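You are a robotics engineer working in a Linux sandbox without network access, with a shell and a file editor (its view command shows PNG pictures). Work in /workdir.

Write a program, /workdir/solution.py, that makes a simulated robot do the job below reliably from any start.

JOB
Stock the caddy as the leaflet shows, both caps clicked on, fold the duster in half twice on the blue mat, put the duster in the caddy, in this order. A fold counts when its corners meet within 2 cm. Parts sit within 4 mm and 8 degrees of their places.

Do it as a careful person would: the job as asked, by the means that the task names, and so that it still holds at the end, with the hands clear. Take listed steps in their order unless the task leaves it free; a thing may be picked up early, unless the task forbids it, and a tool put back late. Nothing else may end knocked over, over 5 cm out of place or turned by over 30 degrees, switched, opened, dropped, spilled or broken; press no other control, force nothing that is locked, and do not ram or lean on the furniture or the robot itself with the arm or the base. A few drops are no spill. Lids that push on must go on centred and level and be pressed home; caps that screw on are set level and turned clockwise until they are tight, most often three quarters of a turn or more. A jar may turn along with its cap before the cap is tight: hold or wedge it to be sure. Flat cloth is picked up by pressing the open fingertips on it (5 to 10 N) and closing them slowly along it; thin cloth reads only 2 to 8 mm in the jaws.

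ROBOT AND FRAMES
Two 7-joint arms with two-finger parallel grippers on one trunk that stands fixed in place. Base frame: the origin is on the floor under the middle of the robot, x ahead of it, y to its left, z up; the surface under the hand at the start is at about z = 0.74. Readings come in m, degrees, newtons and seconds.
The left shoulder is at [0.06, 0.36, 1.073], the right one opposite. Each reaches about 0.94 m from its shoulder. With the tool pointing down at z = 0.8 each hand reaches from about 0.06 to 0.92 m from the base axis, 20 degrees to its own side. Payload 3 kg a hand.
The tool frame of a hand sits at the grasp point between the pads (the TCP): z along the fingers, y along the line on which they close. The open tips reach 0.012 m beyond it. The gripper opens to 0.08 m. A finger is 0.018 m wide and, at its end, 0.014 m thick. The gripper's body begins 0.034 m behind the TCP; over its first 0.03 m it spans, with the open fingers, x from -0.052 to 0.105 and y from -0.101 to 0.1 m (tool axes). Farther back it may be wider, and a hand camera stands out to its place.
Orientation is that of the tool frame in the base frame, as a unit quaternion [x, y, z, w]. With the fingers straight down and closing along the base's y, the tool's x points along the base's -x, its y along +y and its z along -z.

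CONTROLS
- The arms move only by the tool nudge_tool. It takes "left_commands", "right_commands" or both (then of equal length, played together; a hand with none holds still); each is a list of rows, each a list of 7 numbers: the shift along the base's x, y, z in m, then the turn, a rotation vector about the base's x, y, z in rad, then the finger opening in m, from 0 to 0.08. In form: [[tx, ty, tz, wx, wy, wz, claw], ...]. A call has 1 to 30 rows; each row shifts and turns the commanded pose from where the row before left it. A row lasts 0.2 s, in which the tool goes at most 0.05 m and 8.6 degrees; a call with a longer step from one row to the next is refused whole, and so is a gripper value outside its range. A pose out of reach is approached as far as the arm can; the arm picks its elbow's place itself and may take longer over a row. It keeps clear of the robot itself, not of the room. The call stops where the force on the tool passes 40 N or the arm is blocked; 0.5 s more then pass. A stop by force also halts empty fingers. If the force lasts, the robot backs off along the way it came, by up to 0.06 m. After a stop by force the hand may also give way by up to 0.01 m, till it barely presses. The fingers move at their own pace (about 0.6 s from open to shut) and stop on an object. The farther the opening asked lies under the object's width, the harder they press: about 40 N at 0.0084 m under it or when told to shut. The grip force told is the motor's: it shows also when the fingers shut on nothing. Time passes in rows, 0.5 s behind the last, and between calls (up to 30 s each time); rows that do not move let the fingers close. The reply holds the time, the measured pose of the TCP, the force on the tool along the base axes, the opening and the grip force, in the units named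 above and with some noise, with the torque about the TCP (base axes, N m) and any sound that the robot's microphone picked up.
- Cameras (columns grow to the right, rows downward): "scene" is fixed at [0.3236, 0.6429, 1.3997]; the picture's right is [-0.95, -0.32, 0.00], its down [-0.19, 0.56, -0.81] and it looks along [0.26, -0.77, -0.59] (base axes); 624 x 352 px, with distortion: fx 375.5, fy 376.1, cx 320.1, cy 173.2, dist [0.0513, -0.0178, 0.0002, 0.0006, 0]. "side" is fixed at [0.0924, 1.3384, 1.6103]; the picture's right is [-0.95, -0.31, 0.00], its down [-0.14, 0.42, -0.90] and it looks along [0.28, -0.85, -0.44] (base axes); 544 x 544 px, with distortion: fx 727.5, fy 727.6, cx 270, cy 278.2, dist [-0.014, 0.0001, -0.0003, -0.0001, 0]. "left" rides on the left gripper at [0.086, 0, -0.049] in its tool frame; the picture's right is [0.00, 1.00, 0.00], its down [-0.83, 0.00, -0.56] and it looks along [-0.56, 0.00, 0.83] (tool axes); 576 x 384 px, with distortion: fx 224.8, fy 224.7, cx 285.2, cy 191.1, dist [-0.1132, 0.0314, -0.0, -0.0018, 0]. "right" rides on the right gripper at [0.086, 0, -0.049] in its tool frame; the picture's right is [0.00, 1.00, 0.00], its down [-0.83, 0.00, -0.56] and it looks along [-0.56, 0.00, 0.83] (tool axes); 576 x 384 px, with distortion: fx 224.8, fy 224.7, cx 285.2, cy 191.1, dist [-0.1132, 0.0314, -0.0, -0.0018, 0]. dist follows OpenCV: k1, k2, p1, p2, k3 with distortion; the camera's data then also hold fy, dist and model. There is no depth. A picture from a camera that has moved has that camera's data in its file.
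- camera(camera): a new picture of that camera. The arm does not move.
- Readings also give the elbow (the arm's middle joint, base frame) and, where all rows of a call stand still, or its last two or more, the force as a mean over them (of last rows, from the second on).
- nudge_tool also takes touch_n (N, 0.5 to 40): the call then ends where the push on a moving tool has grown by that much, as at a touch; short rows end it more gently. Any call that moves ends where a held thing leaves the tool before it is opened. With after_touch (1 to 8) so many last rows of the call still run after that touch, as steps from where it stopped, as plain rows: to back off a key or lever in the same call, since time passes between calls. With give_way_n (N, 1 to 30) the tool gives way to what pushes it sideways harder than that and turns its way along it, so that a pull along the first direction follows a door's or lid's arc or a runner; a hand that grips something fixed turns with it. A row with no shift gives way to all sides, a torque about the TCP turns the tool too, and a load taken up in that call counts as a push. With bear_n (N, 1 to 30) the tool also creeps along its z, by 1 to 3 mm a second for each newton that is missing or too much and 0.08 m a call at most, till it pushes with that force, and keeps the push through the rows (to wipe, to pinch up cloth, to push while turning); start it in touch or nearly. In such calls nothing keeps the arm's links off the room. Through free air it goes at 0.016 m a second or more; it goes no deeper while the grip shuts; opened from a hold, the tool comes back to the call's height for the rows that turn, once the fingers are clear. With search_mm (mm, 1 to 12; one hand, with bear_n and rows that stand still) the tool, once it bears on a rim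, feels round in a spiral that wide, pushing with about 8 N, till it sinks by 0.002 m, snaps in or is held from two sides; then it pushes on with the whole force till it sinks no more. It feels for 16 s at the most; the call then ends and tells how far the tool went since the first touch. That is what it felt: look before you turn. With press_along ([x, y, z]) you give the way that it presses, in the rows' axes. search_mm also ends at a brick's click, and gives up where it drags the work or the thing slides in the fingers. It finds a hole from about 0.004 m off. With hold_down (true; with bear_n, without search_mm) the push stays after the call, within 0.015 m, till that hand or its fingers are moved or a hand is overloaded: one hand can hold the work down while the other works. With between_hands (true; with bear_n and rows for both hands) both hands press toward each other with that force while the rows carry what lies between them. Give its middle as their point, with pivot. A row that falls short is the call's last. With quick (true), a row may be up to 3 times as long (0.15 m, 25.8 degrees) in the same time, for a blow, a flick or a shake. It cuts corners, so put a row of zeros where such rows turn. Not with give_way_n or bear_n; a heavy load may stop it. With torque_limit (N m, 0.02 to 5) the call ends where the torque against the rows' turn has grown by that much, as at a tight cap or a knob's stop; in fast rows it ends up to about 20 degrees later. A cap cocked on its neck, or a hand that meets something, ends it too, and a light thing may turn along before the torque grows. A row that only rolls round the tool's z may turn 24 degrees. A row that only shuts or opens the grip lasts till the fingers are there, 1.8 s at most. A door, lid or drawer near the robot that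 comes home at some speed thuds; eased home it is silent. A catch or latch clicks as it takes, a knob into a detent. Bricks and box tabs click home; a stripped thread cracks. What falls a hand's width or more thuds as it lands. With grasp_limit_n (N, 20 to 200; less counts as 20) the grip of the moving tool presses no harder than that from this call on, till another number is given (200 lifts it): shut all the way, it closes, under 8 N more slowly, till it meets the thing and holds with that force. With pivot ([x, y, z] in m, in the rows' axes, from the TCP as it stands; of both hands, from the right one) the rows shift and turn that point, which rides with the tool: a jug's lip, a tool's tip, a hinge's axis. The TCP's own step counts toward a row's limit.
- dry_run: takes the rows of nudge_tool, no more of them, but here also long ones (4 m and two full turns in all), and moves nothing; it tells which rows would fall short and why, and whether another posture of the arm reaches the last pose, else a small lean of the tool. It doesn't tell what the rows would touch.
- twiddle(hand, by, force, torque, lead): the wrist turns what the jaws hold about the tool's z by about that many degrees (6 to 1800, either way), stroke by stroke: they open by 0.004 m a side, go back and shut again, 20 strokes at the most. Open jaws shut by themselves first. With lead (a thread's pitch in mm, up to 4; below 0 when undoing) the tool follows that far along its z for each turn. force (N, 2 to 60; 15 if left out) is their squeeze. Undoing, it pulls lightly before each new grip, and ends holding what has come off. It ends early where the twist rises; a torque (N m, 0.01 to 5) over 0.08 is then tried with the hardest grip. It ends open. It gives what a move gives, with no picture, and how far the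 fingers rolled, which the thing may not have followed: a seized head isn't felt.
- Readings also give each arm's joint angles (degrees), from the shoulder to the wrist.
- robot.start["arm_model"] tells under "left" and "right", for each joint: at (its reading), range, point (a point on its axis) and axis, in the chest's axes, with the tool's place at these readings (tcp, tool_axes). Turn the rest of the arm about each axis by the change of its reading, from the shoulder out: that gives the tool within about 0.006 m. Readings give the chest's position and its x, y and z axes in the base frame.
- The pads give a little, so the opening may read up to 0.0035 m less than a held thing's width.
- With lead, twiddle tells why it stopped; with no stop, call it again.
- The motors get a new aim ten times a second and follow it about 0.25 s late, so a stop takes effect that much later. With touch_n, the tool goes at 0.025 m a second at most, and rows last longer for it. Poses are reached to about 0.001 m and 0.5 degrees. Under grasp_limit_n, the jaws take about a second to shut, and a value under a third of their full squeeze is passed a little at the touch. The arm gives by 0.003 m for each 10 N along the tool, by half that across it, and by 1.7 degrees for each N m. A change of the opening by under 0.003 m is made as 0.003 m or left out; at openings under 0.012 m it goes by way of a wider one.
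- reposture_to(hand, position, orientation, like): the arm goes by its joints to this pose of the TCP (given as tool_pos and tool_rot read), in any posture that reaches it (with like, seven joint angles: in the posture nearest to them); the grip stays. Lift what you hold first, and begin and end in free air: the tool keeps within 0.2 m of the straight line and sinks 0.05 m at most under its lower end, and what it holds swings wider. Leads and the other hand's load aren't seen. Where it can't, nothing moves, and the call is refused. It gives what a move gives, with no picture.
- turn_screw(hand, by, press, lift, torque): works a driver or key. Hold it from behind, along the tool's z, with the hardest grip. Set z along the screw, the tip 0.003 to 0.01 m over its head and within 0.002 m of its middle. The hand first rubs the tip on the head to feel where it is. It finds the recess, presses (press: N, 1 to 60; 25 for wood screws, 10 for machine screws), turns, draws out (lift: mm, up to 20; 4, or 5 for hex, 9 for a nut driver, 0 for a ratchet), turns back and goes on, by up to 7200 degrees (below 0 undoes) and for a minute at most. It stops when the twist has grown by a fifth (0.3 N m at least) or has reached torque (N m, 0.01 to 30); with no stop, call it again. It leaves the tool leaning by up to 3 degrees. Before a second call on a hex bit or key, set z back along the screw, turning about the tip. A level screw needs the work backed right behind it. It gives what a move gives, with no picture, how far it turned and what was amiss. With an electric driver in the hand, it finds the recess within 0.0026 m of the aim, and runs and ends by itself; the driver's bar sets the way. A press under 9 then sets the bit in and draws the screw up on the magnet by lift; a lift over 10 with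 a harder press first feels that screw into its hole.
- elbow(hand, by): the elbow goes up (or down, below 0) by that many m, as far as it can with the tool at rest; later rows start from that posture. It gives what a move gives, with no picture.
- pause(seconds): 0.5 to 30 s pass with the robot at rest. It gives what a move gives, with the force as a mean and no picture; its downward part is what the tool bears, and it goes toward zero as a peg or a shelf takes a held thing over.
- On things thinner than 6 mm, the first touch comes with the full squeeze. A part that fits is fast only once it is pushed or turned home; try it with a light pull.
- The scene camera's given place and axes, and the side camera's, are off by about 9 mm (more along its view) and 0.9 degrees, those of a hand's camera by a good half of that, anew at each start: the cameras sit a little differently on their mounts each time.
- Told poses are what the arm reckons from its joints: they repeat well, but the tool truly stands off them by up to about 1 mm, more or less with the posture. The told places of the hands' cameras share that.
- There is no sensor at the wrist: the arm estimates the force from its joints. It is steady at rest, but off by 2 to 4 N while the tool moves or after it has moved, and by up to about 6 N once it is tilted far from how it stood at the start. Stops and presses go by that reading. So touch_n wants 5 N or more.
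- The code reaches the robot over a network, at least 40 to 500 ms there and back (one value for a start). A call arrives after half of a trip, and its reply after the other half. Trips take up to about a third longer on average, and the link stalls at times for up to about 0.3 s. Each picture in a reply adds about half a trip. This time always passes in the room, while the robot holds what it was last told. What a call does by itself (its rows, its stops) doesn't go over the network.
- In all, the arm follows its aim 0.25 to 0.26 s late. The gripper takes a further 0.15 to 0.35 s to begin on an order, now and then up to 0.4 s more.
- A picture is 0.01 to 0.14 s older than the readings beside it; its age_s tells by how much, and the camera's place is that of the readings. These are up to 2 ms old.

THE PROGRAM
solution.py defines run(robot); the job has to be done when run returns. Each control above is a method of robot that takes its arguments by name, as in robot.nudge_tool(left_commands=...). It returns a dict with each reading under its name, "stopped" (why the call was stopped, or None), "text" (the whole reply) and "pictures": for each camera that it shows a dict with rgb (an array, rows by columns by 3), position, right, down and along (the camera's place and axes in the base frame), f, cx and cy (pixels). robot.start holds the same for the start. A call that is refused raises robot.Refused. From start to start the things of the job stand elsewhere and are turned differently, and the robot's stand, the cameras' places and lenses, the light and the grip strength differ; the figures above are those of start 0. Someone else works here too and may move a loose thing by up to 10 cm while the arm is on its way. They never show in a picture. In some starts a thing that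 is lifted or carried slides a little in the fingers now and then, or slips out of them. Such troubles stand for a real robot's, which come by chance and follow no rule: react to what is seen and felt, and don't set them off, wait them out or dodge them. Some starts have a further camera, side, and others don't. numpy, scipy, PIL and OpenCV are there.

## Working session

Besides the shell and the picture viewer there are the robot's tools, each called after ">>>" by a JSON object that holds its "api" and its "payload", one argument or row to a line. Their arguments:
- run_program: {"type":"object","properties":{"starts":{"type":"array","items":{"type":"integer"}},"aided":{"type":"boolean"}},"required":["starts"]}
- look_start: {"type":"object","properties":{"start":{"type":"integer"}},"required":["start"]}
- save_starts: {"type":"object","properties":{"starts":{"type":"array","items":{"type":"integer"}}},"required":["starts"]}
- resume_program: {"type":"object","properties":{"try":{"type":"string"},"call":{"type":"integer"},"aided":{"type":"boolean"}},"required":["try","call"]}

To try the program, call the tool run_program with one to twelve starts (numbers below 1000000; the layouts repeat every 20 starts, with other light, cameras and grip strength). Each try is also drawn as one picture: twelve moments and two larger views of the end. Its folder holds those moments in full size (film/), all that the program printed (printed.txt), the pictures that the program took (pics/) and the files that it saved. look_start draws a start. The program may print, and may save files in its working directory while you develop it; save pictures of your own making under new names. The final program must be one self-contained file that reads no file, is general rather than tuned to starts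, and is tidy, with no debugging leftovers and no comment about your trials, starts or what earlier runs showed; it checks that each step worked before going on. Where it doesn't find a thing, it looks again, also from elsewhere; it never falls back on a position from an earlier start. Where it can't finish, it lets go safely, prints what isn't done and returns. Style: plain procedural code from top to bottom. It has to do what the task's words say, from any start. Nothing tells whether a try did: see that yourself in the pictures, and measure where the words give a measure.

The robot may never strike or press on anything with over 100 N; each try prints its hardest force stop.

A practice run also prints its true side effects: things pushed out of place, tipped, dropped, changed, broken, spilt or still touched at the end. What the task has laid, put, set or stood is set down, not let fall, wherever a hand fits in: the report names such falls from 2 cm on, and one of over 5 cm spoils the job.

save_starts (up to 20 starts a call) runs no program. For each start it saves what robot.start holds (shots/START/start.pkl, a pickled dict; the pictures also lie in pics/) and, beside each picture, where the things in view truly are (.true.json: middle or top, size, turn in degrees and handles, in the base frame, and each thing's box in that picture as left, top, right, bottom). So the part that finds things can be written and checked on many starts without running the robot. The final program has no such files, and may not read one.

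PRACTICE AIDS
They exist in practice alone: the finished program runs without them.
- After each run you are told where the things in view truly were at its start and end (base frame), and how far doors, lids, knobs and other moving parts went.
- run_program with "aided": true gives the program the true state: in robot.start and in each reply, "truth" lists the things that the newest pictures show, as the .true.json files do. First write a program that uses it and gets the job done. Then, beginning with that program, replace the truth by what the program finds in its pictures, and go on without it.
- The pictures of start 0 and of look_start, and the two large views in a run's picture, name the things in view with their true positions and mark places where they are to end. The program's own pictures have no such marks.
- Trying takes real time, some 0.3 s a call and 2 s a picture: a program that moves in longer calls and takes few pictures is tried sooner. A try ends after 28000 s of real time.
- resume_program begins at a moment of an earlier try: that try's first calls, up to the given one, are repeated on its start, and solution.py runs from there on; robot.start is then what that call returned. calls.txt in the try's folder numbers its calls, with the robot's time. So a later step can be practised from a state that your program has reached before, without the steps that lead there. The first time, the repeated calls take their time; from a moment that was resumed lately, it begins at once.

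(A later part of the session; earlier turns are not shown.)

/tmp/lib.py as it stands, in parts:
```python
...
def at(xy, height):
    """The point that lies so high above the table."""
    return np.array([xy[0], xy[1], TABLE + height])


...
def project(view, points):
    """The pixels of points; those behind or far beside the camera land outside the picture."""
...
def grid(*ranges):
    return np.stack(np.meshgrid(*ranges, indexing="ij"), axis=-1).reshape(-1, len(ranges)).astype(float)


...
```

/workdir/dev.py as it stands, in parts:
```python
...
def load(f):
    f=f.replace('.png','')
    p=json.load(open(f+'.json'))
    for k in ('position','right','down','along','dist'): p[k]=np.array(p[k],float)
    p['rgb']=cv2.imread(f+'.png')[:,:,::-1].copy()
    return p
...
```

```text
truly, at the end (base frame, m): screen spray middle [0.717, -0.369, 0.792], turned 82.0 degrees; swab tube middle [0.716, -0.421, 0.779], turned -123.0 degrees; dusting brush middle [0.716, -0.466, 0.781], turned -20.0 degrees; key cleaner middle [0.717, -0.507, 0.784], turned -156.0 degrees; spray cap middle [0.717, -0.369, 0.831], turned 144.0 degrees; tube cap middle [0.716, -0.421, 0.815], turned -44.0 degrees; duster middle [0.596, -0.422, 0.748], its own corners [[0.533, -0.363, 0.745], [0.531, -0.359, 0.746], [0.538, -0.347, 0.747], [0.536, -0.353, 0.755]], 26% lying open; blue mat top [0.797, -0.208, 0.74], turned -90.0 degrees; caddy top [0.592, -0.436, 0.744], turned -90.0 degrees; caddy middle [0.624, -0.436, 0.752], turned -90.0 degrees; postal box right lid wing middle [0.54, 0.344, 0.741], turned to 0.0 degrees (shut 90.0, open 0.0); postal box right back ear middle [0.53, 0.45, 0.741], turned to 0.0 degrees (shut 90.0, open 0.0); postal box lid middle [0.652, 0.347, 0.741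], turned to 0.0 degrees (shut 90.0, open 0.0); postal box back wall middle [0.652, 0.449, 0.741], turned to -0.0 degrees (shut 90.0, open 0.0); postal box lid flap middle [0.652, 0.25, 0.741], turned to 0.0 degrees (shut 90.0, open 0.0); postal box right side middle [0.53, 0.557, 0.741], turned to 0.0 degrees (shut 90.0, open 0.0)
truly, parts that move: postal box lid flap turns from 90 (shut) to 0 (open) degrees: 0 at the start, 0 to 0 on the way, 0 at the end; postal box right lid wing turns from 90 (shut) to 0 (open) degrees: 0 at the start, 0 to 0 on the way, 0 at the end; postal box lid turns from 90 (shut) to 0 (open) degrees: 0 at the start, 0 to 0 on the way, 0 at the end; postal box right back ear turns from 90 (shut) to 0 (open) degrees: 0 at the start, 0 to 0 on the way, 0 at the end; postal box back wall turns from 90 (shut) to 0 (open) degrees: -0 at the start, -0 to -0 on the way, -0 at the end; postal box right side turns from 90 (shut) to 0 (open) degrees: 0 at the start, 0 to 0 on the way, 0 at the end; postal box left lid wing turns from 90 (shut) to 0 (open) degrees: 0 at the start, 0 to 0 on the way, 0 at the end; postal box left back ear turns from 90 (shut) to 0 (open) degrees: 0 at the start, 0 to 0 on the way, 0 at the end

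start 213: the program ran to its end; ended at 804 s after 323 calls; force stops 0; side effects: none; picture: runs/072_start213/film.png
truly, at the start (base frame, m): screen spray middle [0.81, -0.144, 0.788], turned -19.0 degrees; swab tube middle [0.864, -0.22, 0.775], turned -90.0 degrees; dusting brush middle [0.678, -0.231, 0.777], turned 40.0 degrees; key cleaner middle [0.825, -0.323, 0.78], turned -90.0 degrees; spray cap middle [0.745, -0.296, 0.753], turned -104.0 degrees; tube cap middle [0.551, -0.259, 0.748], turned 80.0 degrees; duster middle [0.664, 0.009, 0.759], its own corners [[0.63, -0.017, 0.741], [0.711, -0.041, 0.741], [0.657, -0.063, 0.778], [0.684, 0.063, 0.744]], 19% lying open; blue mat top [0.797, -0.207, 0.74], turned -90.0 degrees; caddy top [0.592, -0.436, 0.744], turned -90.0 degrees; keyboard middle [0.34, -0.758, 1.044], turned -180.0 degrees; caddy middle [0.624, -0.436, 0.752], turned -90.0 degrees; postal box lid flap middle [0.652, 0.25, 0.741], turned to 0.0 degrees (shut 90.0, open 0.0); postal box right lid wing middle [0.54, 0.344, 0.741], turned to 0.0 degrees (shut 90.0, open 0.0); postal box lid middle [0.652, 0.347, 0.741], turned to 0.0 degrees (shut 90.0, open 0.0)
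truly, at the end (base frame, m): screen spray middle [0.717, -0.369, 0.792], turned -26.0 degrees; swab tube middle [0.717, -0.42, 0.779], turned 24.0 degrees; dusting brush middle [0.716, -0.465, 0.781], turned 41.0 degrees; key cleaner middle [0.716, -0.507, 0.784], turned -90.0 degrees; spray cap middle [0.717, -0.369, 0.831], turned -100.0 degrees; tube cap middle [0.717, -0.42, 0.815], turned 91.0 degrees; duster middle [0.587, -0.429, 0.749], its own corners [[0.521, -0.367, 0.746], [0.546, -0.373, 0.75], [0.522, -0.368, 0.773], [0.522, -0.371, 0.745]], 26% lying open; blue mat top [0.797, -0.207, 0.74], turned -90.0 degrees; caddy top [0.592, -0.435, 0.744], turned -90.0 degrees; caddy middle [0.624, -0.435, 0.752], turned -90.0 degrees; postal box right lid wing middle [0.54, 0.344, 0.741], turned to 0.0 degrees (shut 90.0, open 0.0); postal box right back ear middle [0.53, 0.45, 0.741], turned to 0.0 degrees (shut 90.0, open 0.0); postal box lid middle [0.652, 0.347, 0.741], turned to 0.0 degrees (shut 90.0, open 0.0); postal box back wall middle [0.652, 0.449, 0.741], turned to -0.0 degrees (shut 90.0, open 0.0); postal box lid flap middle [0.652, 0.25, 0.741], turned to 0.0 degrees (shut 90.0, open 0.0); postal box right side middle [0.53, 0.557, 0.741], turned to 0.0 degrees (shut 90.0, open 0.0)
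truly, parts that move: postal box lid flap turns from 90 (shut) to 0 (open) degrees: 0 at the start, 0 to 0 on the way, 0 at the end; postal box right lid wing turns from 90 (shut) to 0 (open) degrees: 0 at the start, 0 to 0 on the way, 0 at the end; postal box lid turns from 90 (shut) to 0 (open) degrees: 0 at the start, 0 to 0 on the way, 0 at the end; postal box right back ear turns from 90 (shut) to 0 (open) degrees: 0 at the start, 0 to 0 on the way, 0 at the end; postal box back wall turns from 90 (shut) to 0 (open) degrees: -0 at the start, -0 to -0 on the way, -0 at the end; postal box right side turns from 90 (shut) to 0 (open) degrees: 0 at the start, 0 to 0 on the way, 0 at the end; postal box left lid wing turns from 90 (shut) to 0 (open) degrees: 0 at the start, 0 to 0 on the way, 0 at the end; postal box left back ear turns from 90 (shut) to 0 (open) degrees: 0 at the start, 0 to 0 on the way, 0 at the end

start 214: the program ran to its end; ended at 576 s after 221 calls; force stops 0; side effects: none; picture: runs/072_start214/film.png
truly, at the start (base frame, m): screen spray middle [0.881, -0.48, 0.788], turned -41.0 degrees; swab tube middle [0.788, -0.363, 0.775], turned 90.0 degrees; dusting brush middle [0.678, -0.147, 0.777], turned -46.0 degrees; key cleaner middle [0.766, -0.323, 0.78], turned -81.0 degrees; spray cap middle [0.728, -0.246, 0.753], turned -173.0 degrees; tube cap middle [0.643, -0.257, 0.748], turned 23.0 degrees; duster middle [0.658, -0.018, 0.756], its own corners [[0.614, -0.026, 0.741], [0.667, -0.084, 0.741], [0.71, -0.117, 0.744], [0.706, 0.1, 0.743]], 31% lying open; blue mat top [0.747, -0.207, 0.74], turned -90.0 degrees; caddy top [0.538, -0.447, 0.744], turned -84.0 degrees; caddy middle [0.57, -0.444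, 0.752], turned -84.0 degrees; postal box lid flap middle [0.602, 0.25, 0.741], turned to 0.0 degrees (shut 90.0, open 0.0); keyboard middle [0.29, -0.758, 1.044], turned -180.0 degrees
truly, at the end (base frame, m): screen spray middle [0.655, -0.368, 0.792], turned -42.0 degrees; swab tube middle [0.661, -0.419, 0.779], turned 93.0 degrees; dusting brush middle [0.665, -0.464, 0.781], turned -37.0 degrees; key cleaner middle [0.67, -0.506, 0.784], turned -83.0 degrees; spray cap middle [0.655, -0.368, 0.831], turned -177.0 degrees; tube cap middle [0.661, -0.419, 0.815], turned 158.0 degrees; duster middle [0.54, -0.445, 0.748], its own corners [[0.47, -0.386, 0.748], [0.495, -0.384, 0.748], [0.47, -0.388, 0.764], [0.473, -0.387, 0.745]], 25% lying open; blue mat top [0.747, -0.207, 0.74], turned -90.0 degrees; caddy top [0.538, -0.447, 0.744], turned -84.0 degrees; caddy middle [0.57, -0.444, 0.752], turned -84.0 degrees; postal box right lid wing middle [0.49, 0.344, 0.741], turned to 0.0 degrees (shut 90.0, open 0.0); postal box right back ear middle [0.48, 0.45, 0.741], turned to 0.0 degrees (shut 90.0, open 0.0); postal box lid middle [0.602, 0.347, 0.741], turned to 0.0 degrees (shut 90.0, open 0.0); postal box back wall middle [0.602, 0.449, 0.741], turned to -0.0 degrees (shut 90.0, open 0.0); postal box lid flap middle [0.602, 0.25, 0.741], turned to 0.0 degrees (shut 90.0, open 0.0); postal box right side middle [0.48, 0.557, 0.741], turned to 0.0 degrees (shut 90.0, open 0.0)
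truly, parts that move: postal box lid flap turns from 90 (shut) to 0 (open) degrees: 0 at the start, 0 to 0 on the way, 0 at the end; postal box right lid wing turns from 90 (shut) to 0 (open) degrees: 0 at the start, 0 to 0 on the way, 0 at the end; postal box right back ear turns from 90 (shut) to 0 (open) degrees: 0 at the start, 0 to 0 on the way, 0 at the end; postal box lid turns from 90 (shut) to 0 (open) degrees: 0 at the start, 0 to 0 on the way, 0 at the end; postal box back wall turns from 90 (shut) to 0 (open) degrees: -0 at the start, -0 to -0 on the way, -0 at the end; postal box right side turns from 90 (shut) to 0 (open) degrees: 0 at the start, 0 to 0 on the way, 0 at the end; postal box left lid wing turns from 90 (shut) to 0 (open) degrees: 0 at the start, 0 to 0 on the way, 0 at the end; postal box left back ear turns from 90 (shut) to 0 (open) degrees: 0 at the start, 0 to 0 on the way, 0 at the end

start 215: the program ran to its end; ended at 799 s after 334 calls; force stops 1, the hardest at 40 N; side effects: none; picture: runs/072_start215/film.png
truly, at the start (base frame, m): screen spray middle [0.571, -0.144, 0.788], turned -168.0 degrees; swab tube middle [0.734, -0.421, 0.775], turned -102.0 degrees; dusting brush middle [0.667, -0.448, 0.777], turned 36.0 degrees; key cleaner middle [0.526, -0.206, 0.78], turned -101.0 degrees; spray cap middle [0.642, -0.253, 0.753], turned -15.0 degrees; tube cap middle [0.537, -0.251, 0.748], turned -104.0 degrees; duster middle [0.479, 0.048, 0.76], its own corners [[0.435, 0.04, 0.741], [0.498, -0.027, 0.741], [0.445, -0.025, 0.77], [0.533, 0.139, 0.742]], 19% lying open; blue mat top [0.647, -0.157, 0.74], turned -90.0 degrees; caddy top [0.442, -0.386, 0.744], turned -90.0 degrees; caddy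 middle [0.474, -0.386, 0.752], turned -90.0 degrees; postal box lid flap middle [0.502, 0.3, 0.741], turned to 0.0 degrees (shut 90.0, open 0.0); keyboard middle [0.19, -0.708, 1.044], turned -180.0 degrees; caddy leaflet middle [0.83, -0.136, 0.873], turned -91.0 degrees; postal box lid middle [0.502, 0.397, 0.741], turned to 0.0 degrees (shut 90.0, open 0.0); postal box right lid wing middle [0.39, 0.394, 0.741], turned to 0.0 degrees (shut 90.0, open 0.0)
truly, at the end (base frame, m): screen spray middle [0.566, -0.319, 0.792], turned -171.0 degrees; swab tube middle [0.566, -0.37, 0.779], turned -52.0 degrees; dusting brush middle [0.567, -0.416, 0.781], turned 38.0 degrees; key cleaner middle [0.567, -0.456, 0.784], turned -100.0 degrees; spray cap middle [0.566, -0.319, 0.831], turned -11.0 degrees; tube cap middle [0.566, -0.37, 0.815], turned -11.0 degrees; duster middle [0.438, -0.382, 0.749], its own corners [[0.372, -0.319, 0.746], [0.374, -0.315, 0.747], [0.374, -0.318, 0.753], [0.373, -0.32, 0.745]], 25% lying open; blue mat top [0.647, -0.157, 0.74], turned -90.0 degrees; caddy top [0.442, -0.385, 0.744], turned -90.0 degrees; caddy middle [0.474, -0.385, 0.752], turned -90.0 degrees; postal box lid middle [0.502, 0.397, 0.741], turned to 0.0 degrees (shut 90.0, open 0.0); postal box right lid wing middle [0.39, 0.394, 0.741], turned to 0.0 degrees (shut 90.0, open 0.0); postal box back wall middle [0.502, 0.499, 0.741], turned to -0.0 degrees (shut 90.0, open 0.0); postal box right back ear middle [0.38, 0.5, 0.741], turned to 0.0 degrees (shut 90.0, open 0.0); postal box lid flap middle [0.502, 0.3, 0.741], turned to 0.0 degrees (shut 90.0, open 0.0); postal box left lid wing middle [0.614, 0.394, 0.741], turned to 0.0 degrees (shut 90.0, open 0.0)
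truly, parts that move: postal box lid flap turns from 90 (shut) to 0 (open) degrees: 0 at the start, 0 to 0 on the way, 0 at the end; postal box lid turns from 90 (shut) to 0 (open) degrees: 0 at the start, 0 to 0 on the way, 0 at the end; postal box right lid wing turns from 90 (shut) to 0 (open) degrees: 0 at the start, 0 to 0 on the way, 0 at the end; postal box right back ear turns from 90 (shut) to 0 (open) degrees: 0 at the start, 0 to 0 on the way, 0 at the end; postal box back wall turns from 90 (shut) to 0 (open) degrees: -0 at the start, -0 to -0 on the way, -0 at the end; postal box left lid wing turns from 90 (shut) to 0 (open) degrees: 0 at the start, 0 to 0 on the way, 0 at the end; postal box left back ear turns from 90 (shut) to 0 (open) degrees: 0 at the start, 0 to 0 on the way, 0 at the end

start 219: the program ran to its end; ended at 179 s after 87 calls; force stops 0; side effects: none; picture: runs/072_start219/film.png
truly, at the start (base frame, m): screen spray middle [0.563, -0.121, 0.788], turned 157.0 degrees; swab tube middle [0.737, -0.403, 0.775], turned 131.0 degrees; dusting brush middle [0.551, -0.184, 0.777], turned -102.0 degrees; key cleaner middle [0.671, -0.267, 0.78], turned -101.0 degrees; spray cap middle [0.671, -0.123, 0.753], turned 158.0 degrees; tube cap middle [0.786, -0.288, 0.748], turned -46.0 degrees; duster middle [0.541, -0.045, 0.762], its own corners [[0.514, -0.042, 0.741], [0.591, -0.117, 0.741], [0.521, -0.105, 0.774], [0.537, 0.067, 0.741]], 22% lying open; blue mat top [0.747, -0.157, 0.74], turned -90.0 degrees; caddy top [0.542, -0.386, 0.744], turned -90.0 degrees; caddy middle [0.574, -0.386, 0.752], turned -90.0 degrees; postal box lid flap middle [0.602, 0.3, 0.741], turned to 0.0 degrees (shut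 90.0, open 0.0); keyboard middle [0.29, -0.708, 1.044], turned -180.0 degrees; postal box right lid wing middle [0.49, 0.394, 0.741], turned to 0.0 degrees (shut 90.0, open 0.0)
truly, at the end (base frame, m): screen spray middle [0.671, -0.314, 0.794], turned 154.0 degrees; swab tube middle [0.737, -0.403, 0.775], turned 131.0 degrees; dusting brush middle [0.551, -0.184, 0.777], turned -102.0 degrees; key cleaner middle [0.671, -0.267, 0.78], turned -101.0 degrees; spray cap middle [0.646, -0.338, 0.777], turned 32.0 degrees; tube cap middle [0.786, -0.288, 0.748], turned -46.0 degrees; duster middle [0.541, -0.046, 0.762], its own corners [[0.514, -0.042, 0.741], [0.589, -0.119, 0.741], [0.521, -0.105, 0.774], [0.537, 0.067, 0.741]], 22% lying open; blue mat top [0.747, -0.157, 0.74], turned -90.0 degrees; caddy top [0.542, -0.385, 0.744], turned -90.0 degrees; caddy middle [0.574, -0.385, 0.752], turned -90.0 degrees; caddy leaflet middle [0.958, -0.154, 0.873], turned -97.0 degrees; postal box right lid wing middle [0.49, 0.394, 0.741], turned to 0.0 degrees (shut 90.0, open 0.0); postal box lid flap middle [0.602, 0.3, 0.741], turned to 0.0 degrees (shut 90.0, open 0.0); postal box right back ear middle [0.48, 0.5, 0.741], turned to 0.0 degrees (shut 90.0, open 0.0); postal box lid middle [0.602, 0.397, 0.741], turned to 0.0 degrees (shut 90.0, open 0.0)
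truly, parts that move: postal box lid flap turns from 90 (shut) to 0 (open) degrees: 0 at the start, 0 to 0 on the way, 0 at the end; postal box right lid wing turns from 90 (shut) to 0 (open) degrees: 0 at the start, 0 to 0 on the way, 0 at the end; postal box right back ear turns from 90 (shut) to 0 (open) degrees: 0 at the start, 0 to 0 on the way, 0 at the end; postal box lid turns from 90 (shut) to 0 (open) degrees: 0 at the start, 0 to 0 on the way, 0 at the end

start 200: the program ran to its end; ended at 1238 s after 496 calls; force stops 0; side effects: none; picture: runs/072_start200/film.png
truly, at the start (base frame, m): screen spray middle [0.549, -0.174, 0.788], turned -157.0 degrees; swab tube middle [0.684, -0.127, 0.775], turned -128.0 degrees; dusting brush middle [0.543, -0.12, 0.777], turned 13.0 degrees; key cleaner middle [0.614, -0.233, 0.78], turned -129.0 degrees; spray cap middle [0.63, -0.159, 0.753], turned -90.0 degrees; tube cap middle [0.448, -0.2, 0.748], turned 142.0 degrees; duster middle [0.535, -0.015, 0.761], its own corners [[0.499, -0.024, 0.741], [0.554, -0.106, 0.741], [0.501, -0.079, 0.779], [0.604, 0.065, 0.741]], 18% lying open; blue mat top [0.747, -0.157, 0.74], turned -90.0 degrees; caddy top [0.542, -0.386, 0.744], turned -90.0 degrees; caddy middle [0.574, -0.386, 0.752], turned -90.0 degrees; keyboard middle [0.29, -0.708, 1.044], turned -180.0 degrees; postal box lid flap middle [0.602, 0.3, 0.741], turned to 0.0 degrees (shut 90.0, open 0.0)
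truly, at the end (base frame, m): screen spray middle [0.667, -0.319, 0.792], turned -159.0 degrees; swab tube middle [0.667, -0.37, 0.779], turned -134.0 degrees; dusting brush middle [0.666, -0.416, 0.781], turned 4.0 degrees; key cleaner middle [0.667, -0.457, 0.784], turned -144.0 degrees; spray cap middle [0.667, -0.319, 0.831], turned -115.0 degrees; tube cap middle [0.667, -0.37, 0.815], turned 147.0 degrees; duster middle [0.544, -0.37, 0.749], its own corners [[0.485, -0.302, 0.755], [0.479, -0.307, 0.747], [0.479, -0.305, 0.748], [0.487, -0.3, 0.745]], 25% lying open; blue mat top [0.747, -0.157, 0.74], turned -90.0 degrees; caddy top [0.542, -0.385, 0.744], turned -90.0 degrees; caddy middle [0.574, -0.385, 0.752], turned -90.0 degrees; postal box right lid wing middle [0.49, 0.394, 0.741], turned to 0.0 degrees (shut 90.0, open 0.0); postal box right back ear middle [0.48, 0.5, 0.741], turned to 0.0 degrees (shut 90.0, open 0.0); postal box lid middle [0.602, 0.397, 0.741], turned to 0.0 degrees (shut 90.0, open 0.0); postal box back wall middle [0.602, 0.499, 0.741], turned to -0.0 degrees (shut 90.0, open 0.0); postal box lid flap middle [0.602, 0.3, 0.741], turned to 0.0 degrees (shut 90.0, open 0.0); postal box middle [0.602, 0.607, 0.741], turned -180.0 degrees
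truly, parts that move: postal box lid flap turns from 90 (shut) to 0 (open) degrees: 0 at the start, 0 to 0 on the way, 0 at the end; postal box right lid wing turns from 90 (shut) to 0 (open) degrees: 0 at the start, 0 to 0 on the way, 0 at the end; postal box right back ear turns from 90 (shut) to 0 (open) degrees: 0 at the start, 0 to 0 on the way, 0 at the end; postal box lid turns from 90 (shut) to 0 (open) degrees: 0 at the start, 0 to 0 on the way, 0 at the end; postal box back wall turns from 90 (shut) to 0 (open) degrees: -0 at the start, -0 to -0 on the way, -0 at the end; postal box left lid wing turns from 90 (shut) to 0 (open) degrees: 0 at the start, 0 to 0 on the way, 0 at the end; postal box right side turns from 90 (shut) to 0 (open) degrees: 0 at the start, 0 to 0 on the way, 0 at the end; postal box left back ear turns from 90 (shut) to 0 (open) degrees: 0 at the start, 0 to 0 on the way, 0 at the end

start 203: the program ran to its end; ended at 636 s after 269 calls; force stops 1, the hardest at 40 N; side effects: none; picture: runs/072_start203/film.png
truly, at the start (base frame, m): screen spray middle [0.723, -0.201, 0.788], turned -55.0 degrees; swab tube middle [0.868, -0.382, 0.775], turned -39.0 degrees; dusting brush middle [0.623, -0.211, 0.777], turned -85.0 degrees; key cleaner middle [0.758, -0.328, 0.78], turned -106.0 degrees; spray cap middle [0.605, -0.152, 0.753], turned 168.0 degrees; tube cap middle [0.56, -0.218, 0.748], turned -87.0 degrees; duster middle [0.589, 0.046, 0.76], its own corners [[0.56, 0.029, 0.741], [0.615, -0.031, 0.741], [0.54, -0.003, 0.757], [0.647, 0.125, 0.748]], 23% lying open; blue mat top [0.747, -0.158, 0.74], turned -90.0 degrees; caddy top [0.542, -0.386, 0.744], turned -90.0 degrees; caddy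 middle [0.574, -0.386, 0.752], turned -90.0 degrees; keyboard middle [0.29, -0.708, 1.044], turned 180.0 degrees; postal box lid flap middle [0.602, 0.3, 0.741], turned to 0.0 degrees (shut 90.0, open 0.0)
truly, at the end (base frame, m): screen spray middle [0.667, -0.319, 0.792], turned -58.0 degrees; swab tube middle [0.667, -0.371, 0.779], turned 29.0 degrees; dusting brush middle [0.666, -0.416, 0.781], turned 60.0 degrees; key cleaner middle [0.667, -0.458, 0.784], turned -95.0 degrees; spray cap middle [0.667, -0.319, 0.831], turned 165.0 degrees; tube cap middle [0.667, -0.371, 0.815], turned 76.0 degrees; duster middle [0.537, -0.384, 0.75], its own corners [[0.477, -0.321, 0.745], [0.465, -0.327, 0.766], [0.461, -0.325, 0.755], [0.477, -0.324, 0.751]], 25% lying open; blue mat top [0.747, -0.158, 0.74], turned -90.0 degrees; caddy top [0.542, -0.386, 0.744], turned -90.0 degrees; caddy middle [0.574, -0.386, 0.752], turned -90.0 degrees; postal box right lid wing middle [0.49, 0.394, 0.741], turned to 0.0 degrees (shut 90.0, open 0.0); postal box right back ear middle [0.48, 0.5, 0.741], turned to 0.0 degrees (shut 90.0, open 0.0); postal box lid middle [0.602, 0.397, 0.741], turned to 0.0 degrees (shut 90.0, open 0.0); postal box back wall middle [0.602, 0.499, 0.741], turned to -0.0 degrees (shut 90.0, open 0.0); postal box lid flap middle [0.602, 0.3, 0.741], turned to 0.0 degrees (shut 90.0, open 0.0); postal box middle [0.602, 0.607, 0.741], turned 180.0 degrees
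truly, parts that move: postal box lid flap turns from 90 (shut) to 0 (open) degrees: 0 at the start, 0 to 0 on the way, 0 at the end; postal box right lid wing turns from 90 (shut) to 0 (open) degrees: 0 at the start, 0 to 0 on the way, 0 at the end; postal box right back ear turns from 90 (shut) to 0 (open) degrees: 0 at the start, 0 to 0 on the way, 0 at the end; postal box lid turns from 90 (shut) to 0 (open) degrees: 0 at the start, 0 to 0 on the way, 0 at the end; postal box back wall turns from 90 (shut) to 0 (open) degrees: -0 at the start, -0 to -0 on the way, -0 at the end; postal box left lid wing turns from 90 (shut) to 0 (open) degrees: 0 at the start, 0 to 0 on the way, 0 at the end; postal box right side turns from 90 (shut) to 0 (open) degrees: 0 at the start, 0 to 0 on the way, 0 at the end; postal box left back ear turns from 90 (shut) to 0 (open) degrees: 0 at the start, 0 to 0 on the way, 0 at the end

start 207: the program ran to its end; ended at 694 s after 296 calls; force stops 0; side effects: none; picture: runs/072_start207/film.png
truly, at the start (base frame, m): screen spray middle [0.763, -0.359, 0.788], turned -55.0 degrees; swab tube middle [0.66, -0.232, 0.775], turned 79.0 degrees; dusting brush middle [0.809, -0.509, 0.777], turned 51.0 degrees; key cleaner middle [0.811, -0.426, 0.78], turned -109.0 degrees; spray cap middle [0.602, -0.262, 0.753], turned -36.0 degrees; tube cap middle [0.724, -0.271, 0.748], turned -45.0 degrees; duster middle [0.55, -0.064, 0.759], its own corners [[0.517, -0.094, 0.741], [0.597, -0.125, 0.741], [0.531, -0.134, 0.785], [0.576, 0.036, 0.741]], 18% lying open; blue mat top [0.747, -0.258, 0.74], turned -90.0 degrees; caddy top [0.542, -0.486, 0.744], turned -90.0 degrees; caddy middle [0.574, -0.486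, 0.752], turned -90.0 degrees; postal box lid flap middle [0.602, 0.2, 0.741], turned to 0.0 degrees (shut 90.0, open 0.0); postal box left lid wing middle [0.714, 0.294, 0.741], turned to 0.0 degrees (shut 90.0, open 0.0); postal box lid middle [0.602, 0.297, 0.741], turned to 0.0 degrees (shut 90.0, open 0.0); keyboard middle [0.29, -0.808, 1.044], turned -180.0 degrees; caddy leaflet middle [0.964, -0.284, 0.873], turned -92.0 degrees; postal box right lid wing middle [0.49, 0.294, 0.741], turned to 0.0 degrees (shut 90.0, open 0.0)
truly, at the end (base frame, m): screen spray middle [0.667, -0.42, 0.792], turned -61.0 degrees; swab tube middle [0.667, -0.47, 0.779], turned 56.0 degrees; dusting brush middle [0.667, -0.515, 0.781], turned 70.0 degrees; key cleaner middle [0.665, -0.557, 0.784], turned 148.0 degrees; spray cap middle [0.667, -0.42, 0.831], turned -44.0 degrees; tube cap middle [0.667, -0.47, 0.815], turned -21.0 degrees; duster middle [0.544, -0.471, 0.749], its own corners [[0.48, -0.402, 0.748], [0.484, -0.397, 0.75], [0.481, -0.407, 0.756], [0.483, -0.406, 0.746]], 26% lying open; blue mat top [0.747, -0.258, 0.74], turned -90.0 degrees; caddy top [0.542, -0.485, 0.744], turned -90.0 degrees; caddy middle [0.574, -0.485, 0.752], turned -90.0 degrees; postal box right back ear middle [0.48, 0.4, 0.741], turned to 0.0 degrees (shut 90.0, open 0.0); postal box right lid wing middle [0.49, 0.294, 0.741], turned to 0.0 degrees (shut 90.0, open 0.0); postal box back wall middle [0.602, 0.399, 0.741], turned to -0.0 degrees (shut 90.0, open 0.0); postal box right side middle [0.48, 0.507, 0.741], turned to 0.0 degrees (shut 90.0, open 0.0); postal box lid middle [0.602, 0.297, 0.741], turned to 0.0 degrees (shut 90.0, open 0.0); postal box middle [0.602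, 0.507, 0.741], turned -180.0 degrees
truly, parts that move: postal box lid flap turns from 90 (shut) to 0 (open) degrees: 0 at the start, 0 to 0 on the way, 0 at the end; postal box left lid wing turns from 90 (shut) to 0 (open) degrees: 0 at the start, 0 to 0 on the way, 0 at the end; postal box lid turns from 90 (shut) to 0 (open) degrees: 0 at the start, 0 to 0 on the way, 0 at the end; postal box right lid wing turns from 90 (shut) to 0 (open) degrees: 0 at the start, 0 to 0 on the way, 0 at the end; postal box right back ear turns from 90 (shut) to 0 (open) degrees: 0 at the start, 0 to 0 on the way, 0 at the end; postal box right side turns from 90 (shut) to 0 (open) degrees: 0 at the start, 0 to 0 on the way, 0 at the end; postal box back wall turns from 90 (shut) to 0 (open) degrees: -0 at the start, -0 to -0 on the way, -0 at the end; postal box left back ear turns from 90 (shut) to 0 (open) degrees: 0 at the start, 0 to 0 on the way, 0 at the end

start 211: the program ran to its end; ended at 2687 s after 925 calls; force stops 8, the hardest at 40 N; side effects: none; picture: runs/072_start211/film.png
truly, at the start (base frame, m): screen spray middle [0.737, -0.382, 0.788], turned 149.0 degrees; swab tube middle [0.5, -0.222, 0.775], turned 146.0 degrees; dusting brush middle [0.561, -0.242, 0.777], turned -60.0 degrees; key cleaner middle [0.438, -0.23, 0.78], turned -52.0 degrees; spray cap middle [0.357, -0.205, 0.753], turned 171.0 degrees; tube cap middle [0.45, -0.145, 0.748], turned 136.0 degrees; duster middle [0.385, -0.012, 0.762], its own corners [[0.339, -0.019, 0.741], [0.392, -0.098, 0.741], [0.33, -0.057, 0.783], [0.477, 0.069, 0.743]], 19% lying open; blue mat top [0.547, -0.157, 0.74], turned -90.0 degrees; caddy top [0.342, -0.386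, 0.744], turned -90.0 degrees; caddy middle [0.374, -0.386, 0.752], turned -90.0 degrees; caddy leaflet middle [0.746, -0.123, 0.873], turned -90.0 degrees; keyboard middle [0.09, -0.708, 1.044], turned -180.0 degrees
truly, at the end (base frame, m): screen spray middle [0.465, -0.321, 0.792], turned 150.0 degrees; swab tube middle [0.467, -0.37, 0.779], turned 156.0 degrees; dusting brush middle [0.466, -0.417, 0.781], turned 173.0 degrees; key cleaner middle [0.467, -0.457, 0.784], turned -70.0 degrees; spray cap middle [0.465, -0.321, 0.831], turned 152.0 degrees; tube cap middle [0.467, -0.37, 0.815], turned 98.0 degrees; duster middle [0.333, -0.371, 0.75], its own corners [[0.26, -0.32, 0.753], [0.273, -0.311, 0.746], [0.264, -0.316, 0.766], [0.262, -0.319, 0.745]], 26% lying open; blue mat top [0.547, -0.157, 0.74], turned -90.0 degrees; caddy top [0.342, -0.385, 0.744], turned -90.0 degrees; caddy middle [0.374, -0.385, 0.752], turned -90.0 degrees; postal box lid middle [0.402, 0.397, 0.741], turned to 0.0 degrees (shut 90.0, open 0.0); postal box left lid wing middle [0.514, 0.394, 0.741], turned to 0.0 degrees (shut 90.0, open 0.0); postal box back wall middle [0.402, 0.499, 0.741], turned to -0.0 degrees (shut 90.0, open 0.0); postal box left back ear middle [0.524, 0.5, 0.741], turned to 0.0 degrees (shut 90.0, open 0.0); postal box lid flap middle [0.402, 0.3, 0.741], turned to 0.0 degrees (shut 90.0, open 0.0); postal box right lid wing middle [0.29, 0.394, 0.741], turned to 0.0 degrees (shut 90.0, open 0.0)
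truly, parts that move: postal box lid flap turns from 90 (shut) to 0 (open) degrees: 0 at the start, 0 to 0 on the way, 0 at the end; postal box lid turns from 90 (shut) to 0 (open) degrees: 0 at the start, 0 to 0 on the way, 0 at the end; postal box left lid wing turns from 90 (shut) to 0 (open) degrees: 0 at the start, 0 to 0 on the way, 0 at the end; postal box back wall turns from 90 (shut) to 0 (open) degrees: -0 at the start, -0 to -0 on the way, -0 at the end; postal box left back ear turns from 90 (shut) to 0 (open) degrees: 0 at the start, 0 to 0 on the way, 0 at the end; postal box right lid wing turns from 90 (shut) to 0 (open) degrees: 0 at the start, 0 to 0 on the way, 0 at the end; postal box right back ear turns from 90 (shut) to 0 (open) degrees: 0 at the start, 0 to 0 on the way, 0 at the end
```

```bash
cd /workdir; python fs.py 072
```

```text
072_200
 #6 m4 L(-4 2) R(7 8) |F2 w4 (5 3)(-1 -22) 26/31 |S (0 5)(-5 -8) 14/20 est24 |S (-1 5)(-7 -8) 14/21 est23
 #15 m9 L(-4 8) R(-4 14)
 #21 m3 L(-2 1) R(-1 8) |F2 w4 (0 -1)(4 -9) 10/15 |S (-3 2)(-5 -5) 7/11 est9 |
     T#25 w8 m9 (0 0 2)(-1 0 4)(-7 -17 6) 18/19 est20 est13 est8 |X (7 8)(5 6) 11/11 OKTraceback (most recent call last):
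  File "/workdir/fs.py", line 23, in <module>
    tag={'FOLD2':f'F2 w{took[0]}','TIDY':'S','TRAY':f'\n     T#{n} w{took[0]} m{1000*float(l.split()[1]):.0f}','FIXED':'X'}[l.split()[0]]
                        ~~~~^^^
IndexError: list index out of range
```

```bash
cd /workdir; sed -i "s/re.findall(r\"'r': (\[\\\\d.\]+)\",l)\]/re.findall(r\"'[rl]': ([\\\\d.]+)\",l)][::-1]/" fs.py; sed -i "s/(D if l\[:4\]=='TRAY' else/(D if l[:4] in('TRAY','FIXE') else/" fs.py; python fs.py 072
```

```text
072_200
 #6 m4 L(-4 2) R(7 8) |F2 w4 (5 3)(-1 -22) 26/31 |S (0 5)(-5 -8) 14/20 est24 |S (-1 5)(-7 -8) 14/21 est23
 #15 m9 L(-4 8) R(-4 14)
 #21 m3 L(-2 1) R(-1 8) |F2 w4 (0 -1)(4 -9) 10/15 |S (-3 2)(-5 -5) 7/11 est9 |
     T#25 w8 m9 (0 0 2)(-1 0 4)(-7 -17 6) 18/19 est20 est13 est8 |X (0 2 1)(7 8 -2)(5 6 8) 11/11 OK
072_202
 #10 m3 L(0 1) R(-4 2) |F2 w4 (2 11)(6 -39) 50/51 |S (-1 14)(7 12) 14/14 est8 |
     T#14 w6 m4 (-1 2 2)(1 5 2)(3 -3 4) 8/8 est0 |X (-1 2 2)(1 5 2)(3 -3 4) 8/8 OK
072_203
 #6 m3 L(3 -10) R(-1 -2) |F2 w4 (4 -55)(2 -59) 59/60 |S (-11 -3)(-13 -50) 52/52 est19 |
     T#10 w4 m30 (-2 -5 8)(-23 -11 10)(-22 -19 23) 30/38 est38 est11 |X (0 -3 6)(-16 -2 10)(-13 -5 21) 16/25 OK
072_205
 #6 m3 L(-1 -3) R(-3 -1) |F2 w7 (0 1)(0 -11) 12/14 |S (-1 2)(-4 -9) 11/14 est14 |
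     T#10 w4 m9 (0 -1 3)(3 1 8)(8 -13 10) 15/18 est15 est5 |X (-1 -1 3)(2 0 5)(3 -6 9) 6/11 OK
072_207
 #8 m4 L(-3 5) R(0 4) |F2 w8 (-2 8)(-4 -5) 13/13 |S (-3 9)(-5 -4) 13/13 est13 |
     T#12 w9 m6 (-3 2 4)(-2 4 5)(-6 -10 5) 15/15 est15 est10 |X (-4 3 2)(-1 9 4)(-2 -1 10) 10/12 OK
072_209
 #9 m7 L(-3 -5) R(-1 -2) |F2 w5 (-2 -1)(-3 -14) 14/16 |S (-4 1)(-8 -12) 14/16 est15 |
     T#13 w3 m13 (-5 -1 1)(-3 1 8)(-10 -21 4) 24/24 est20 est15 est12 est6 |X (-2 4 1)(4 16 2)(2 10 10) 17/17 OK
072_211
 #8 m3 L(4 0) R(0 1) |F2 w4 (3 7)(7 -21) 28/36 |S (3 8)(0 -9) 17/20 est26 |S (3 8)(0 -10) 18/21 est27
 #16 m6 L(-6 -8) R(15 4) |F2 w3 (23 -1)(-5 -16) 31/32 |S (20 4)(-8 -12) 32/32 est23 |S (20 4)(-10 -11) 34/34 est24
 #27 m3 L(-1 0) R(-18 -12) |F2 w8 (15 -1)(-17 -170) 173/173
 #44 m6 L(13 -2) R(12 17) |F2 w4 (4 -7)(-5 -25) 25/35 |S (9 -8)(-4 -11) 13/21 est19 |
     T#48 w3 m11 (-4 -4 13)(7 -9 8)(-8 -20 16) 22/27 est32 est16 est5 |X (-2 -1 8)(11 8 1)(2 3 21) 16/22 OK
072_212
 #11 m9 L(13 9) R(-6 10)
 #17 m4 L(5 1) R(-1 5) |F2 w4 (0 14)(0 9) 14/15 |S (-1 16)(-4 13) 16/16 est7 |
     T#21 w4 m8 (0 1 4)(1 7 4)(-5 -5 9) 14/15 est16 est6 |X (1 2 4)(3 11 2)(3 7 9) 12/12 OK
072_213
 #9 m4 L(-1 6) R(11 5) |F2 w4 (31 0)(10 7) 31/34 |S (29 3)(0 16) 32/33 est0 |
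     T#13 w6 m12 (-1 4 2)(20 -7 6)(-7 0 20) 28/32 est14 est14 |X (-1 4 1)(24 -4 5)(0 3 28) 26/34 OK
072_214
 #4 m2 L(9 2) R(3 4) |F2 w4 (28 2)(-1 2) 32/36 |S (24 5)(-9 7) 33/34 est0 |
     T#8 w5 m8 (-4 1 3)(20 1 3)(-10 -10 14) 32/34 est39 est9 |X (-3 1 3)(22 2 3)(-3 -1 19) 25/30 OK
072_215
 #11 m5 L(-3 1) R(-1 14) |F2 w8 (3 11)(9 16) 18/22 |S (-2 13)(3 18) 18/18 est5 |
     T#15 w4 m4 (-1 1 1)(1 5 2)(1 2 8) 5/8 est4 |X (-1 1 1)(1 5 2)(1 2 8) 5/8 OK
072_219
 Stopped: the spray cap does not go into its place.
 Not done: the spray cap is not in its place.
 Not done: the swab tube is not in its place.
 Not done: the tube cap is not in its place.
 Not done: the dusting brush is not in its place.
 Not done: the key cleaner is not in its place.
 Not done: the duster does not lie in the caddy with its corners togeth
```

```bash
cd /workdir && grep -v '^ *$' runs/072_start219/printed.txt | cut -c1-160 | tail -50
```

```text
swab tube [ 0.736  -0.4019  0.74  ] 0.87
tube cap [ 0.7854 -0.2868  0.74  ] 0.81
dusting brush [ 0.5497 -0.1838  0.74  ] 0.84
key cleaner [ 0.6696 -0.2659  0.74  ] 0.79
hover screen spray [85.  0.] [ 0.5619 -0.1212  0.74  ] 0.86
  grip [ 0.5619 -0.1213  0.8039] 0.0306
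  held 0.88 0.88 [-0.  -0.1 -0. ] [-0.  0. -0.]
  over 79.0 [ 0.6648 -0.3847 -0.0029]
  touch 0.0001  [0.6 0.  0.1]
  moved? key cleaner [ 0.7906 -0.3587  0.74  ] 0.15
  seated screen spray [0. 0. 0.] 0.85
hover spray cap [89.  0.] [ 0.6698 -0.1221  0.74  ] 0.68
  grip [ 0.6705 -0.1221  0.7575] 0.0245
STOP 66.6 stopped in row 5 (right hand): the held thing left the tool; the commanded pose  
  seated spray cap [0. 0. 0.] 0.0
  search spray cap [ 0.6546 -0.1208  0.74  ] 0.52
  search spray cap [ 0.6559 -0.117   0.74  ] 0.49
hover spray cap [7. 0.] [ 0.6555 -0.1199  0.74  ] 0.73
  grip [ 0.6558 -0.12    0.7573] 0.0316
hover spray cap [7. 0.] [ 0.6554 -0.1228  0.74  ] 0.61
  grip [ 0.6561 -0.1225  0.7567] 0.0238
  held 0.33 0.54 [ 0.8 -0.   6.4] [-28.1  -0.    7.5]
  over 41.0 [ 0.6649 -0.3847  0.0175]
  touch 0.0154  [ 0.9  0.6 15.4]
STOP 117.0 stopped in row 4 (right hand): it sank and bears again, or is held from two side [([0.6546, -0.3235, 0.8469], [0.2699, -0.3899, 1.321], [-17.0, 26.6,
NOTE 117.0 {'the right tool went since the first touch': [-0.0037, 0.0015, -0.0066]}
  searched 0.0078  [-2.3  2.   7.8]
  held 0.45 0.45 [-0.1  0.3  0. ] [-0.1  0.   0.1]
  over 41.0 [ 0.6646 -0.3846  0.019 ]
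  touch 0.0156  [ 0.9  0.4 15.6]
STOP 141.8 stopped in row 4 (right hand): it sank and bears again, or is held from two side [([0.6558, -0.3232, 0.8458], [0.269, -0.3411, 1.323], [4.8, 25.3, 0.
NOTE 141.8 {'the right tool went since the first touch': [-0.0022, 0.0022, -0.008]}
  searched -0.0018  [-1.   2.8 -1.8]
  pressed -0.0087 
  held 0.45 0.45 [-0.  -0.1  2.2] [ 0.1  0.  -0.1]
  over 41.0 [ 0.6648 -0.3847 -0.036 ]
  touch -0.0041  [ 0.2  0.8 -4.1]
  pressed -0.0095 
  held 0.4 0.58 [-7.3 -0.3  4.3] [ 5.9 -0.  -2.9]
  over 41.0 [ 0.6646 -0.3846 -0.0156]
  touch -0.0036  [ 0.  -0.3 -3.6]
  pressed -0.0113 
Stopped: the spray cap does not go into its place.
Not done: the spray cap is not in its place.
Not done: the swab tube is not in its place.
Not done: the tube cap is not in its place.
Not done: the dusting brush is not in its place.
Not done: the key cleaner is not in its place.
Not done: the duster does not lie in the caddy with its corners together.
END 179.3                                                                                                                                                       
```

```bash
cd /workdir && cat > cz.py <<'EOF'
# cz.py run:idx ... : close views (npz) cropped round the corner, true corners marked -> v/a.png
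import sys,glob,cv2,numpy as np, solution as S
ims=[]
for a in sys.argv[1:]:
    r,n=a.split(':'); d=glob.glob('runs/'+r.replace('_','_start')+'*')[0]
    if n[0]=='s': im=cv2.imread(f'{d}/see{int(n[1:]):02d}.png')[30:290,30:290]
    else:
        z=np.load(f'{d}/close{int(n):02d}.npz'); v={k:z[k] for k in ('place','axes','lens','dist')}
        t=np.arange(-.03,.07,.00032); X=S.at(z['c'],z['level'])+np.c_[S.grid(t[::-1],t)@z['ways'],np.zeros(len(t)**2)].reshape(len(t),len(t),3)
        im=cv2.remap(z['rgb'][:,:,::-1].copy(),S.project(v,X).astype(np.float32),None,cv2.INTER_CUBIC)
    im=np.clip(im*(225/np.percentile(im,97)),0,255).astype(np.uint8)
    if n[0]!='s':
        for i,p in enumerate(z['corners']):
            q=v['place']+(p-v['place'])*(S.TABLE+z['level']-v['place'][2])/(p[2]-v['place'][2]); u=np.linalg.solve(z['ways'].T,q[:2]-z['c'])
            px=(int((u[1]+.03)/.00032),int((.07-u[0])/.00032)); cv2.circle(im,px,2,(0,0,255),-1); cv2.putText(im,'%d'%(p[2]*1000-740),px,0,.35,(255,0,0))
    im=cv2.resize(im,(312,312),interpolation=cv2.INTER_CUBIC); cv2.putText(im,a,(2,12),0,.45,(0,0,0)); ims.append(im)
n=min(5,len(ims))
while len(ims)%n: ims.append(ims[0]*0)
cv2.imwrite('v/a.png',np.vstack([np.hstack(ims[i:i+n]) for i in range(0,len(ims),n)]))
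EOF
python cz.py 072_213:s8 072_213:s9 072_213:s10 072_213:1 072_213:3 072_214:s3 072_214:s4 072_214:s5 072_214:1 072_214:2 072_203:s6 072_203:s7 072_203:s8 072_203:1 072_203:3; for x in 213:8 213:9 213:10 214:3 214:4 214:5 203:6 203:7; do s=${x%:*}; n=${x#*:}; echo -n "$s "; grep -E "^SEE $n " runs/072_start$s/printed.txt | cut -c1-100; done
```

```text
213 SEE 8 571.5 0.94 0.756 (502 107 7) (516 -168 16) (772 -172 6) (771 101 3) Q [[511 -168] [771 -171] [
213 SEE 9 620.8 0.49 0.762 (541 109 7) (555 -167 22) (544 -172 5) (542 103 1) Q [[542 -171] [676 -168] [
213 SEE 10 665.2 0.25 0.773 (542 105 3) (573 101 7) (552 107 33) (542 100 1) Q [[535 -26] [676 -28] [678
214 SEE 3 338.4 0.95 0.754 (460 107 14) (451 -167 12) (720 -168 6) (718 106 1) Q [[450 -168] [717 -165] 
214 SEE 4 390.5 0.49 0.757 (502 108 17) (497 -167 14) (494 -171 4) (493 106 2) Q [[492 -169] [627 -169] 
214 SEE 5 430.5 0.24 0.765 (489 104 6) (521 106 3) (492 105 25) (493 103 1) Q [[488 -26] [626 -23] [627 
203 SEE 6 466.8 0.53 0.757 (497 161 4) (496 -115 1) (495 -117 3) (500 151 17) Q [[495 -117] [633 -117] [
203 SEE 7 501.3 0.24 0.768 (497 155 2) (500 96 15) (502 100 26) (501 145 16) Q [[493 23] [628 28] [631 1
```

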